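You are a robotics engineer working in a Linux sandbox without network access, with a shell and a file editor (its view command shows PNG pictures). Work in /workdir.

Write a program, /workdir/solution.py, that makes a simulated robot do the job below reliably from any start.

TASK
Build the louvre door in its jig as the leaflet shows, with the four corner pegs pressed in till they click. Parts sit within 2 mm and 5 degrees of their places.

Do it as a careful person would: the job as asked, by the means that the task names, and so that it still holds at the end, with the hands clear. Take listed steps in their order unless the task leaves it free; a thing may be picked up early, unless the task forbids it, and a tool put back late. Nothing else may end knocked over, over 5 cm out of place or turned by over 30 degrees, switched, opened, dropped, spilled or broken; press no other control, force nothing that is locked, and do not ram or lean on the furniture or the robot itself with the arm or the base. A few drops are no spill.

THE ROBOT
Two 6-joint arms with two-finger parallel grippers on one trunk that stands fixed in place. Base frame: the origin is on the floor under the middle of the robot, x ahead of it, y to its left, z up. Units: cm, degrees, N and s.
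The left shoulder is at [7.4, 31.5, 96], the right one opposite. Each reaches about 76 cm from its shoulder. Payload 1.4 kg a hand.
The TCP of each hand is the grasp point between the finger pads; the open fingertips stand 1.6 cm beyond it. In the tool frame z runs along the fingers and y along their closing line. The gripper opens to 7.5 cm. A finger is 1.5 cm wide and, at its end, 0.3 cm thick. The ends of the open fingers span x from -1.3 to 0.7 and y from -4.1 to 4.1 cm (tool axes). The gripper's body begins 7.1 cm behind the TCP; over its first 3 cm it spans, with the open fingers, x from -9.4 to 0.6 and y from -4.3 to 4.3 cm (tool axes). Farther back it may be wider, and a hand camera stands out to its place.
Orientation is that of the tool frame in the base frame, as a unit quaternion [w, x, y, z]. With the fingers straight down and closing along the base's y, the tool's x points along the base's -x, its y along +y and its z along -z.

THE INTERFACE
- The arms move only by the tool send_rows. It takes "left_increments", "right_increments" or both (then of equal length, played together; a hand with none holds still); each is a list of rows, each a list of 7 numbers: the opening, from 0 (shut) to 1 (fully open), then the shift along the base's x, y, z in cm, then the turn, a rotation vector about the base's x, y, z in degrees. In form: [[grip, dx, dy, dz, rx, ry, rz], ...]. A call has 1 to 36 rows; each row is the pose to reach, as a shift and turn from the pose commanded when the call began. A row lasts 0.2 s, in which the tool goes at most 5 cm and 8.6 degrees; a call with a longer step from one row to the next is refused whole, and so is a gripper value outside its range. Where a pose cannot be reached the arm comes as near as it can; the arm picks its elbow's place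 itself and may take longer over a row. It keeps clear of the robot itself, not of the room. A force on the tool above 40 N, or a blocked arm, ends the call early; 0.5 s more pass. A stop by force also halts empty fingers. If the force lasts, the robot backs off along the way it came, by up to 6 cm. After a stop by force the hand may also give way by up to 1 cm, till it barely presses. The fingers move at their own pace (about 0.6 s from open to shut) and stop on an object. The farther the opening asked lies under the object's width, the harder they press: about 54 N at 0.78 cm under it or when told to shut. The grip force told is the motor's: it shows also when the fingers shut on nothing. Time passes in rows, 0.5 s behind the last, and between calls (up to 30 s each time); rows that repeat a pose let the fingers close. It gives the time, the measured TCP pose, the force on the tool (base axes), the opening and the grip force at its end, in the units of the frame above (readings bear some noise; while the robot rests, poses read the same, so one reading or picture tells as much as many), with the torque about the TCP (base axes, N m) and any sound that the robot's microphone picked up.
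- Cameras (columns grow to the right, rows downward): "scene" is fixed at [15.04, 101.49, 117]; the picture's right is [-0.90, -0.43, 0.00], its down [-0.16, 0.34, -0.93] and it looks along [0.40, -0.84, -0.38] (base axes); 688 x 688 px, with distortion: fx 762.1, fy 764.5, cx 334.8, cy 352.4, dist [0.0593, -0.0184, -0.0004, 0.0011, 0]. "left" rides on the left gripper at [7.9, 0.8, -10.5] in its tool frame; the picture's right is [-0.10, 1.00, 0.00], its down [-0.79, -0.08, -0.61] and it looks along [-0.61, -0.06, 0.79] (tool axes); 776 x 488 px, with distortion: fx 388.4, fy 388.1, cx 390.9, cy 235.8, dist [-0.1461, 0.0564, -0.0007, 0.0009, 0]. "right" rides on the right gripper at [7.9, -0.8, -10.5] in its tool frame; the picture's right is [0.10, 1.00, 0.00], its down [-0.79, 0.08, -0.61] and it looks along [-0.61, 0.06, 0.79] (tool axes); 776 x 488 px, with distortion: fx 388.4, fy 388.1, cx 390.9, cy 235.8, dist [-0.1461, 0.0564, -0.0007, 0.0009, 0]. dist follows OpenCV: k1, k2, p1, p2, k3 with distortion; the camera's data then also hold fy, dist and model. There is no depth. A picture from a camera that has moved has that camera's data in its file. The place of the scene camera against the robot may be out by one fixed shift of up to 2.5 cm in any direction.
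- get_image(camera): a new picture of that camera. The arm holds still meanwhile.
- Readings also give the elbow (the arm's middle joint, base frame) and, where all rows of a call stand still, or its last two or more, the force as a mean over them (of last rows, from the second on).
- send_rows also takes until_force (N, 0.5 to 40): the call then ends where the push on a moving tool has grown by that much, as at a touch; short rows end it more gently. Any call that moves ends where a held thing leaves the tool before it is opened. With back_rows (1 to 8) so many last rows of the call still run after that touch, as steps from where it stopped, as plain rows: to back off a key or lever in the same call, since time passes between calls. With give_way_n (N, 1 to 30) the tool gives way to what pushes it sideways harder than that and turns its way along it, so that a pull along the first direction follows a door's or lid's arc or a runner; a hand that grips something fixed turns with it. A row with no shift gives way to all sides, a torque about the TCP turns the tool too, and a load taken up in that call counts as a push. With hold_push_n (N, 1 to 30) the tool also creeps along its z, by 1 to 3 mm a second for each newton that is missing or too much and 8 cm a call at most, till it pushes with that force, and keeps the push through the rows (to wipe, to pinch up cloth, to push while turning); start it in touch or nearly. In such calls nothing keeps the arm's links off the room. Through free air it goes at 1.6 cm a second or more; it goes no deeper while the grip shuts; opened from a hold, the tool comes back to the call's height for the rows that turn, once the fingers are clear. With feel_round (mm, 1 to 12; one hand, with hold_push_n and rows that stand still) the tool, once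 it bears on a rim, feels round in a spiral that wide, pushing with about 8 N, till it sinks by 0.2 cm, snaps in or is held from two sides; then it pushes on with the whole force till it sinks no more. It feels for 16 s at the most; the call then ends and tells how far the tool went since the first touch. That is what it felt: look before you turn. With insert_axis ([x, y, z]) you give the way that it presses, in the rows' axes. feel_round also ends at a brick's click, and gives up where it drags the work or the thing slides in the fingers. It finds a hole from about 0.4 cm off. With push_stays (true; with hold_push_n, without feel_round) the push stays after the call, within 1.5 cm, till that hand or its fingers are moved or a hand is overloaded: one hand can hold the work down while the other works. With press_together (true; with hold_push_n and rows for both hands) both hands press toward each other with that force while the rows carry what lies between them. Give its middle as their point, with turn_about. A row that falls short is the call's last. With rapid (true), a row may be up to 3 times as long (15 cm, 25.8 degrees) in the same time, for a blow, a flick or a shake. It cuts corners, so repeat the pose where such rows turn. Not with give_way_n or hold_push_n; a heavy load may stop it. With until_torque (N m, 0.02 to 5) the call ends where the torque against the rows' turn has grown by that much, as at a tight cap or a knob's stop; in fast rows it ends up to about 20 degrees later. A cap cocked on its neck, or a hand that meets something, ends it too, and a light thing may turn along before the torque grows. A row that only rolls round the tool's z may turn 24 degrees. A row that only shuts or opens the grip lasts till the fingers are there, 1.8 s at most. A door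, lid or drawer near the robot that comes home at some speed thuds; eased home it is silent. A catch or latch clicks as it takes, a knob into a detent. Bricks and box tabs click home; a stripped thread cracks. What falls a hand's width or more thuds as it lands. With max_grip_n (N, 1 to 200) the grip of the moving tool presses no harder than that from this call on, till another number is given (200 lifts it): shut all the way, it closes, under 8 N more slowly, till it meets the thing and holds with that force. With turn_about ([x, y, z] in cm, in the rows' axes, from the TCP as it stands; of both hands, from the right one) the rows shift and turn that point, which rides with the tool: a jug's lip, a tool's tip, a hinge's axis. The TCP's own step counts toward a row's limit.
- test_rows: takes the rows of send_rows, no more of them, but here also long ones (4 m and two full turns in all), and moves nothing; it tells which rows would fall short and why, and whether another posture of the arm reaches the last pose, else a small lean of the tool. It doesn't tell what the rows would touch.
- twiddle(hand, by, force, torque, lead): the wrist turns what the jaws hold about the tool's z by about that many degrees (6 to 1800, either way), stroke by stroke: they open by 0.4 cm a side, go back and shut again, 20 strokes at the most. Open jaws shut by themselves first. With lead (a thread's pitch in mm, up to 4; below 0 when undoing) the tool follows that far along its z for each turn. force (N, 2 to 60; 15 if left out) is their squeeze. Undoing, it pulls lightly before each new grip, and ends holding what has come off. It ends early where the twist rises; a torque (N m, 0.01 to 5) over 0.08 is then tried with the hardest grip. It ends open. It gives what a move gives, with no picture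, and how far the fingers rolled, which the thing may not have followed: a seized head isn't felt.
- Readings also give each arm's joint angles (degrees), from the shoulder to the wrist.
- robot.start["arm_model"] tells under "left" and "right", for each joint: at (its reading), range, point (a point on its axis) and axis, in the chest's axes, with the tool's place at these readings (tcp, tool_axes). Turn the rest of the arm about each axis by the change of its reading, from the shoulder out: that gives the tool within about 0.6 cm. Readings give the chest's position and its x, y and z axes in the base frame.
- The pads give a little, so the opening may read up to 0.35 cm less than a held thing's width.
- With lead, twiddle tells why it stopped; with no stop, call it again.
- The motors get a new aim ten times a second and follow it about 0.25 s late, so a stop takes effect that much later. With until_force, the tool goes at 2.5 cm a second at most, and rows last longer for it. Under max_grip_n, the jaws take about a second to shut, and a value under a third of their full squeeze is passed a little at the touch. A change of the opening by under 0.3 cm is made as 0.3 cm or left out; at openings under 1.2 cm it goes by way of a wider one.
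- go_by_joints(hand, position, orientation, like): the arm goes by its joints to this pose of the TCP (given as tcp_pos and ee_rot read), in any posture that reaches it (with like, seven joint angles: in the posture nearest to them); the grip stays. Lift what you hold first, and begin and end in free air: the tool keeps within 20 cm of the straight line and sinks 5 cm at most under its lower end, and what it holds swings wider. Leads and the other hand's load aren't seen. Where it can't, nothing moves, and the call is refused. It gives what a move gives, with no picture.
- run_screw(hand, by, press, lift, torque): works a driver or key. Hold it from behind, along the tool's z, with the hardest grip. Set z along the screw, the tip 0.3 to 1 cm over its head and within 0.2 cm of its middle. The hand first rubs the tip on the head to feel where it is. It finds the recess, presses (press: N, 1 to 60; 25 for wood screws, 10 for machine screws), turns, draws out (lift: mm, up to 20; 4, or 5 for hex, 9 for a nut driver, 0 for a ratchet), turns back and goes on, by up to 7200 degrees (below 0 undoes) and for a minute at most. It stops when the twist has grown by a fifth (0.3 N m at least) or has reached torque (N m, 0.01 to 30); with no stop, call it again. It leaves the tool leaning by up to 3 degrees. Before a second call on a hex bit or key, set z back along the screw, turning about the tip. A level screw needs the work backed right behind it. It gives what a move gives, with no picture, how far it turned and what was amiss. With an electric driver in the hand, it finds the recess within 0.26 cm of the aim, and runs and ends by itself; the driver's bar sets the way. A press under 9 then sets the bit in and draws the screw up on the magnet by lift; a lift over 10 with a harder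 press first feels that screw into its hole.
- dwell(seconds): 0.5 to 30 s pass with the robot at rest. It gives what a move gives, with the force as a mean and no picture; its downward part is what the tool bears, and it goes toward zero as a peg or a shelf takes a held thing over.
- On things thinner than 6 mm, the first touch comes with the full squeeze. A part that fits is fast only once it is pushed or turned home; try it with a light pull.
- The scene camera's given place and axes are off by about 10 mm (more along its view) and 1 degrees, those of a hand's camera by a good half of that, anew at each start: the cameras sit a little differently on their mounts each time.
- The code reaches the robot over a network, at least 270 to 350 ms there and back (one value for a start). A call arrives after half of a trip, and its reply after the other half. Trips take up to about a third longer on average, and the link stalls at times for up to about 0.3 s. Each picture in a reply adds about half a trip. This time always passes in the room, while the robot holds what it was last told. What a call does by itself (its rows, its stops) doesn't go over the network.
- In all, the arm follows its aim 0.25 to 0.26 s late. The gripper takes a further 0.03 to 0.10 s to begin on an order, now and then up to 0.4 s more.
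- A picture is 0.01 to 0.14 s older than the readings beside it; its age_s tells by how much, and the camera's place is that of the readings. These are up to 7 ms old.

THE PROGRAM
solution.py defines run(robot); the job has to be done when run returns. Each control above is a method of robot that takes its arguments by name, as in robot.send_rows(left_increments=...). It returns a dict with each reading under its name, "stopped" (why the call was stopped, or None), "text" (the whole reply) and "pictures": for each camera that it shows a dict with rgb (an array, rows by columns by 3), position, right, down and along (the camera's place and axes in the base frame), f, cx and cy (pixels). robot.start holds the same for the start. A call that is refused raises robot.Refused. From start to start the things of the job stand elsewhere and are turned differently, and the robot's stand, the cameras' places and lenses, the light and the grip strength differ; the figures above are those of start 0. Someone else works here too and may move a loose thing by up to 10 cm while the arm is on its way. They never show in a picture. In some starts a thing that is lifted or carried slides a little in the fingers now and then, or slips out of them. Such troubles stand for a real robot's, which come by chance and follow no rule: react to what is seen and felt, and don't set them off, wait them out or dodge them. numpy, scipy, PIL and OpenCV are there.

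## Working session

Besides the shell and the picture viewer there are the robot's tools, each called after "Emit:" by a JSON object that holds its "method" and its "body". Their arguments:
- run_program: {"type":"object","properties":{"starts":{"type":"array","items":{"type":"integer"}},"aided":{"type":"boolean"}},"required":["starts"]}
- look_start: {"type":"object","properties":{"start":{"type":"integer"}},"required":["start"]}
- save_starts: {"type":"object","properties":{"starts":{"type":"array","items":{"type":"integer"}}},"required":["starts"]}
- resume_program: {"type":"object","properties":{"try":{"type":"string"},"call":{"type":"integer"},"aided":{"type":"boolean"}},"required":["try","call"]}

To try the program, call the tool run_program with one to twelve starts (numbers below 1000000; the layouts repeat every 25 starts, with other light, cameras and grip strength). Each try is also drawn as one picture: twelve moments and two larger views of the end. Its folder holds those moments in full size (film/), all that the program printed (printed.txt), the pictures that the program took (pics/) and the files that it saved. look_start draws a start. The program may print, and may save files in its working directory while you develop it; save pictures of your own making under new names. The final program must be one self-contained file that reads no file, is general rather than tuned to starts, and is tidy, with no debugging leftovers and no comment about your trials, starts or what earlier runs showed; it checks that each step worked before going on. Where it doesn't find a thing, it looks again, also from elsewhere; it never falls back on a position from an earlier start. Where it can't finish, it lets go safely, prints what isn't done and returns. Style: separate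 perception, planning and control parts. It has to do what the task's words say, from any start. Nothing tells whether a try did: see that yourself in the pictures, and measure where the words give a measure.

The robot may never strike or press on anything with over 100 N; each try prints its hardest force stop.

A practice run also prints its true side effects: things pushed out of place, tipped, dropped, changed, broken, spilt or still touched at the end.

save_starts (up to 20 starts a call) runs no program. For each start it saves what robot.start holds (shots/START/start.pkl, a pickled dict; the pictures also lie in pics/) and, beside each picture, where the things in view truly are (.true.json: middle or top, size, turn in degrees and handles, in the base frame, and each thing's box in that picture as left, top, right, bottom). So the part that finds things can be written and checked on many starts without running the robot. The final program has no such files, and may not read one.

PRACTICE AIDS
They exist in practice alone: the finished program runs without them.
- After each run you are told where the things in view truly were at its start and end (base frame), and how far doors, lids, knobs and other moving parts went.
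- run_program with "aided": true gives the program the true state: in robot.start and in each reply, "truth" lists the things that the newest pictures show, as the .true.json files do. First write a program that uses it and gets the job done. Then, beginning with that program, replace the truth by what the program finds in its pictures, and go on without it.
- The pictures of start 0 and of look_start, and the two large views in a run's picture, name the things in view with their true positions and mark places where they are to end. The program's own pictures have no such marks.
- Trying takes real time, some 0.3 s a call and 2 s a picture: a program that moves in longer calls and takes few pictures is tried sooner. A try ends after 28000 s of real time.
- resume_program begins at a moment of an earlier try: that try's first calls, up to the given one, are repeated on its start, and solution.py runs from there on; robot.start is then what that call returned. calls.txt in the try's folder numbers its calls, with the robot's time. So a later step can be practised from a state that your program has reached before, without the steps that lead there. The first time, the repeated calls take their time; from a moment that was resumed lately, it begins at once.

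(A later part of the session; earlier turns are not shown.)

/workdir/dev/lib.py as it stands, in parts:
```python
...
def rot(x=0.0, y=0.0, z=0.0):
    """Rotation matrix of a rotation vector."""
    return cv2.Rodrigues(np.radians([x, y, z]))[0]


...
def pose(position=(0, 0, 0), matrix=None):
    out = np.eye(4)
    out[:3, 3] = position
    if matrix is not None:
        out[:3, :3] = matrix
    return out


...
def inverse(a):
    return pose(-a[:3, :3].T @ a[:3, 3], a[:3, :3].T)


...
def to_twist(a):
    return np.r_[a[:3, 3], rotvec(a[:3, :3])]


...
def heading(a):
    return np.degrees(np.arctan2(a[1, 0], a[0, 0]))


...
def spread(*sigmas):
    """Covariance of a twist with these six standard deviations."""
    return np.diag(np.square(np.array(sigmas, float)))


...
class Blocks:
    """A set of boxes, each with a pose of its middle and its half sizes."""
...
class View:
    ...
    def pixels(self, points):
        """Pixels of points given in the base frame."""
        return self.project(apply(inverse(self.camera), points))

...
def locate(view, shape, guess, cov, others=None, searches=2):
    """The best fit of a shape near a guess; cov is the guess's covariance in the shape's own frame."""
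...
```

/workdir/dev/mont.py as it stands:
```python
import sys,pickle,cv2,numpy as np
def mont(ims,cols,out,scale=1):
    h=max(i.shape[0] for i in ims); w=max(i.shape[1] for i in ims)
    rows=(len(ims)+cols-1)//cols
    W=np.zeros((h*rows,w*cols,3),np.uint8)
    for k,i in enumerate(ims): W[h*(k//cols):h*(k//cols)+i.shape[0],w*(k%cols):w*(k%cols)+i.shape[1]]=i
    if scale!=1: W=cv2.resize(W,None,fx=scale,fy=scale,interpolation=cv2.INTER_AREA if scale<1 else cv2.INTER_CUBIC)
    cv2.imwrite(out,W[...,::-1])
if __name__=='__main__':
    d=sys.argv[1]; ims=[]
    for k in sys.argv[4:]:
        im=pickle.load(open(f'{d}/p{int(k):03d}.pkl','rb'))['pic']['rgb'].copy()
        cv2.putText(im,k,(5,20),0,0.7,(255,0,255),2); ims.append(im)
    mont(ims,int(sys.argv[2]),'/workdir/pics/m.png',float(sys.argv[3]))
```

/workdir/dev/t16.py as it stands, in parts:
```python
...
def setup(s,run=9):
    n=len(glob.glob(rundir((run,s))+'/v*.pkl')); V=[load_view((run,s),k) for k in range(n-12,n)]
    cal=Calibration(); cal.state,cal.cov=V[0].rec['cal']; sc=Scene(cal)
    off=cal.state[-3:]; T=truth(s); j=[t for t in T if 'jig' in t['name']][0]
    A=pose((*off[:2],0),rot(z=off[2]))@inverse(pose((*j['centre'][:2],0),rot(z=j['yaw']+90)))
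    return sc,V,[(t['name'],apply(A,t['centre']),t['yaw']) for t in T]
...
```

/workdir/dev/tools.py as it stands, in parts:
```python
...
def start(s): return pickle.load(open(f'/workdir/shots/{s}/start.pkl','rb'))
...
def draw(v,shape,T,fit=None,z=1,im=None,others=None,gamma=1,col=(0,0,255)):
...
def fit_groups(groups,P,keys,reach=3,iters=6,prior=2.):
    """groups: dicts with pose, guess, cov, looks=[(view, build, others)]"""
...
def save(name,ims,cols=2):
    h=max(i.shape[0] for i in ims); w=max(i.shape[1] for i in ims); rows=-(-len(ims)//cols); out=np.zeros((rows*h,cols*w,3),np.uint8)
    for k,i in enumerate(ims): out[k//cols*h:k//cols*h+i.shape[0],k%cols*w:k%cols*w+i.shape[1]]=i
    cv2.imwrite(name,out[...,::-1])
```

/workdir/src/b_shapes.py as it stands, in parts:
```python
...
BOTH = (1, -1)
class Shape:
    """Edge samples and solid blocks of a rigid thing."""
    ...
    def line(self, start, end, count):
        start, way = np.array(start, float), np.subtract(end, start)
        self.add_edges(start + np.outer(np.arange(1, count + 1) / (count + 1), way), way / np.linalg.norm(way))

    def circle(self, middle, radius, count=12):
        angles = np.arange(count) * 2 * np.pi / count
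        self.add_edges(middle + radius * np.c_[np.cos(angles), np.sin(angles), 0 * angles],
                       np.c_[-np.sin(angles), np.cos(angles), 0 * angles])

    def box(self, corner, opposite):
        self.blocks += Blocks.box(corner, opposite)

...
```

View /tmp/a.png

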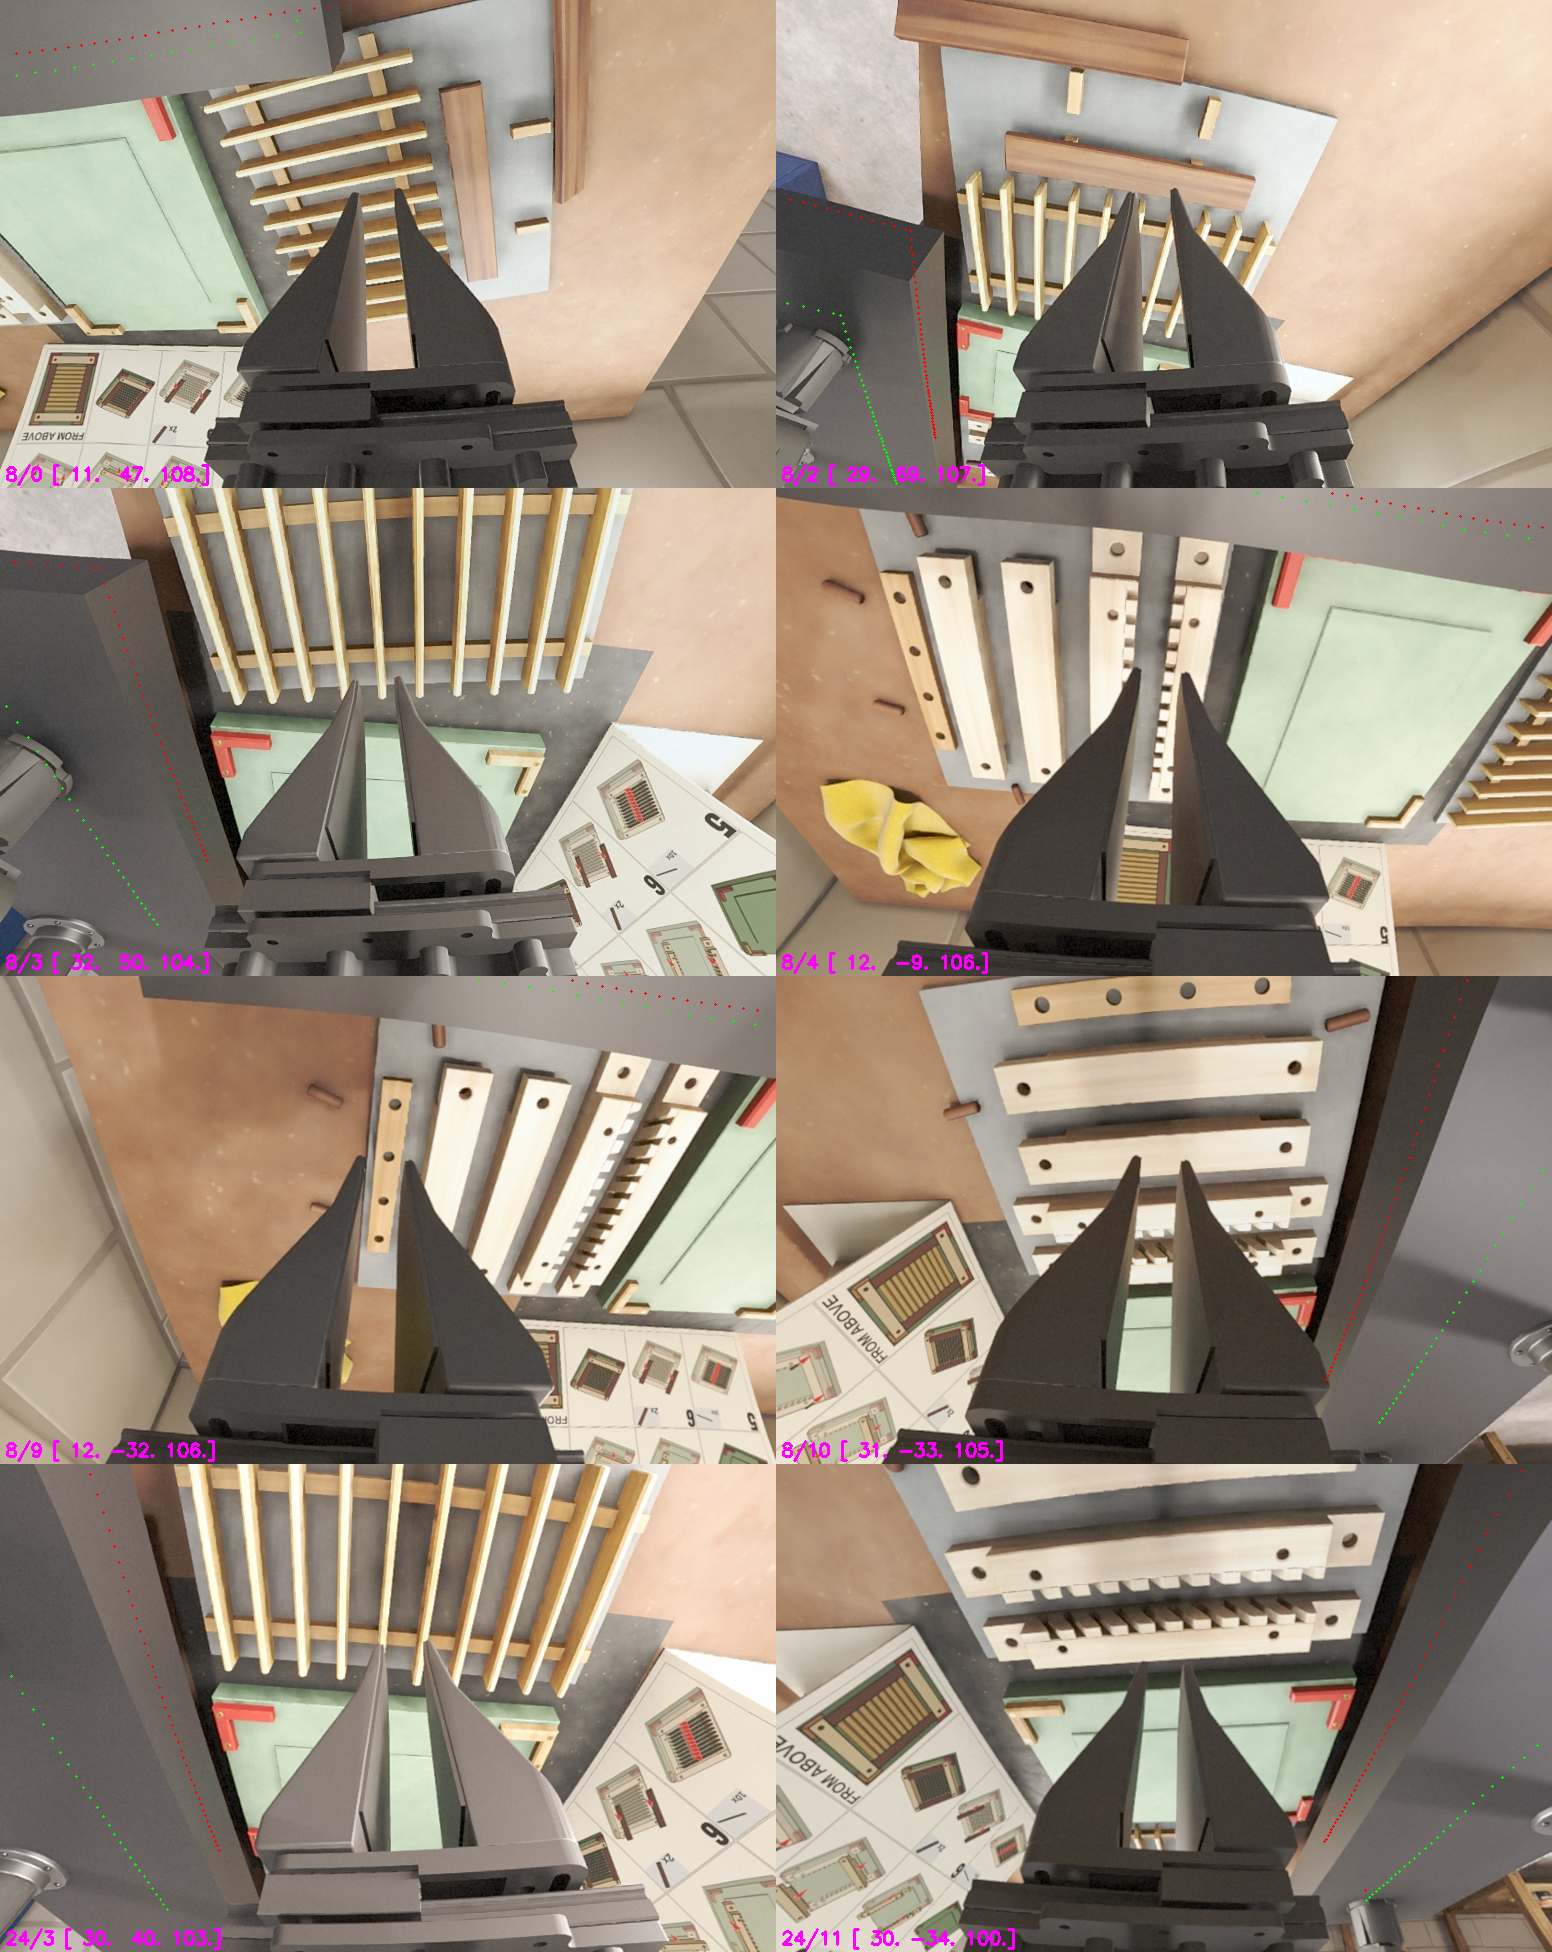

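```bash
cd /workdir/dev; cat > t20.py <<'EOF'
from t16 import *
from scipy.optimize import least_squares
sc,V,T=setup(8)
for obs in ([(0,(331,70)),(2,(136,252)),(3,(83,107))],[(2,(168,232)),(3,(147,72))]):
    r=least_squares(lambda p:np.concatenate([V[k].pixels(p)-px for k,px in obs]),[14,43,85.]); print(r.x,r.fun.round())
r=least_squares(lambda p:V[9].pixels(np.r_[p,85.])-(143,20),[14,-43.]);print(r.x)
EOF
python3 t20.py; python3 - <<'EOF'
import sys; sys.path.insert(0,'/workdir/dev')
from tools import *
print(start(0)['pictures']['scene']['position'])
EOF
```

```text
[15.99 43.35 84.68] [ 2. -9.  0. 18.  6. -8.]
[16.41 43.38 79.32] [ 1. -0. -1.  0.]
[ 16.08 -44.02]
[ 15.04 101.49 117.  ]
```

```bash
cd /workdir/dev; cat > t21.py <<'EOF'
from t16 import *
def build(P):
    s=Shape(); a,b=P['a'],P['b']; y,l,w,h=P['y'],P['l'],P['w'],P['h']
    s.box((-a,-b,-.9),(a,b,0)); s.box((-l,y-w,0),(l,y+w,h))
    for e in BOTH:
        s.line((-a,e*b,0),(a,e*b,0),20); s.line((e*a,-b,0),(e*a,b,0),20)
        for z in (0,h): s.line((-l,y+e*w,z),(l,y+e*w,z),14); s.line((e*l,y-w,z),(e*l,y+w,z),4)
    for k in (-1.5,-.5,.5,1.5): s.circle((k*P['p'],y,h),P['r'],10)
    return s
P=dict(a=16.4,b=14.5,y=-12.2,l=9.7,w=1.25,h=1.2,p=5,r=.6); G=[]
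for s in (13,9,10,3):
    sc,V,T=setup(s); c=[t[1] for t in T if t[0].startswith('left')][0]
    g=pose((c[0],c[1]-11.,74.9),rot(z=heading(sc.jig)))
    oth=Blocks()
    for n,cc,yaw in T:
        if 'stile' in n or 'rail' in n: oth+=Blocks.box((-13,-1.9,-1.4),(13,1.9,1.5),pose(cc))
    for v in V[4:]:
        f=locate(v,build(P),g,spread(.5,.5,.2,.5,.5,1),oth,3)
        if f.share>.45 and f.count>40: G.append(dict(pose=f.pose,guess=g,cov=spread(.5,.5,.2,.5,.5,1),looks=[(v,build,oth)]))
for r in (6,4,3): fit_groups(G,P,list(P),r)
print(len(G),np.mean([to_twist(inverse(g['guess'])@g['pose']) for g in G],0))
save('/tmp/a.png',[draw(g['looks'][0][0],build(P),g['pose'],others=g['looks'][0][2]) for g in G[3:7]])
EOF
python3 t21.py
```

```text
a=16.473(0.03) b=14.628(0.03) y=-12.514(0.02) l=9.397(0.02) w=1.180(0.00) h=1.248(0.02) p=4.966(0.01) r=0.510(0.00) share 0.79 rms 0.38
a=16.493(0.03) b=14.526(0.03) y=-12.642(0.02) l=9.480(0.02) w=1.181(0.00) h=1.007(0.01) p=5.006(0.01) r=0.513(0.00) share 0.85 rms 0.31
a=16.494(0.03) b=14.521(0.03) y=-12.639(0.02) l=9.482(0.02) w=1.181(0.00) h=1.007(0.01) p=5.007(0.01) r=0.513(0.00) share 0.86 rms 0.3
22 [-0.09 -0.81 -0.01 -0.23 -0.01  0.02]
```

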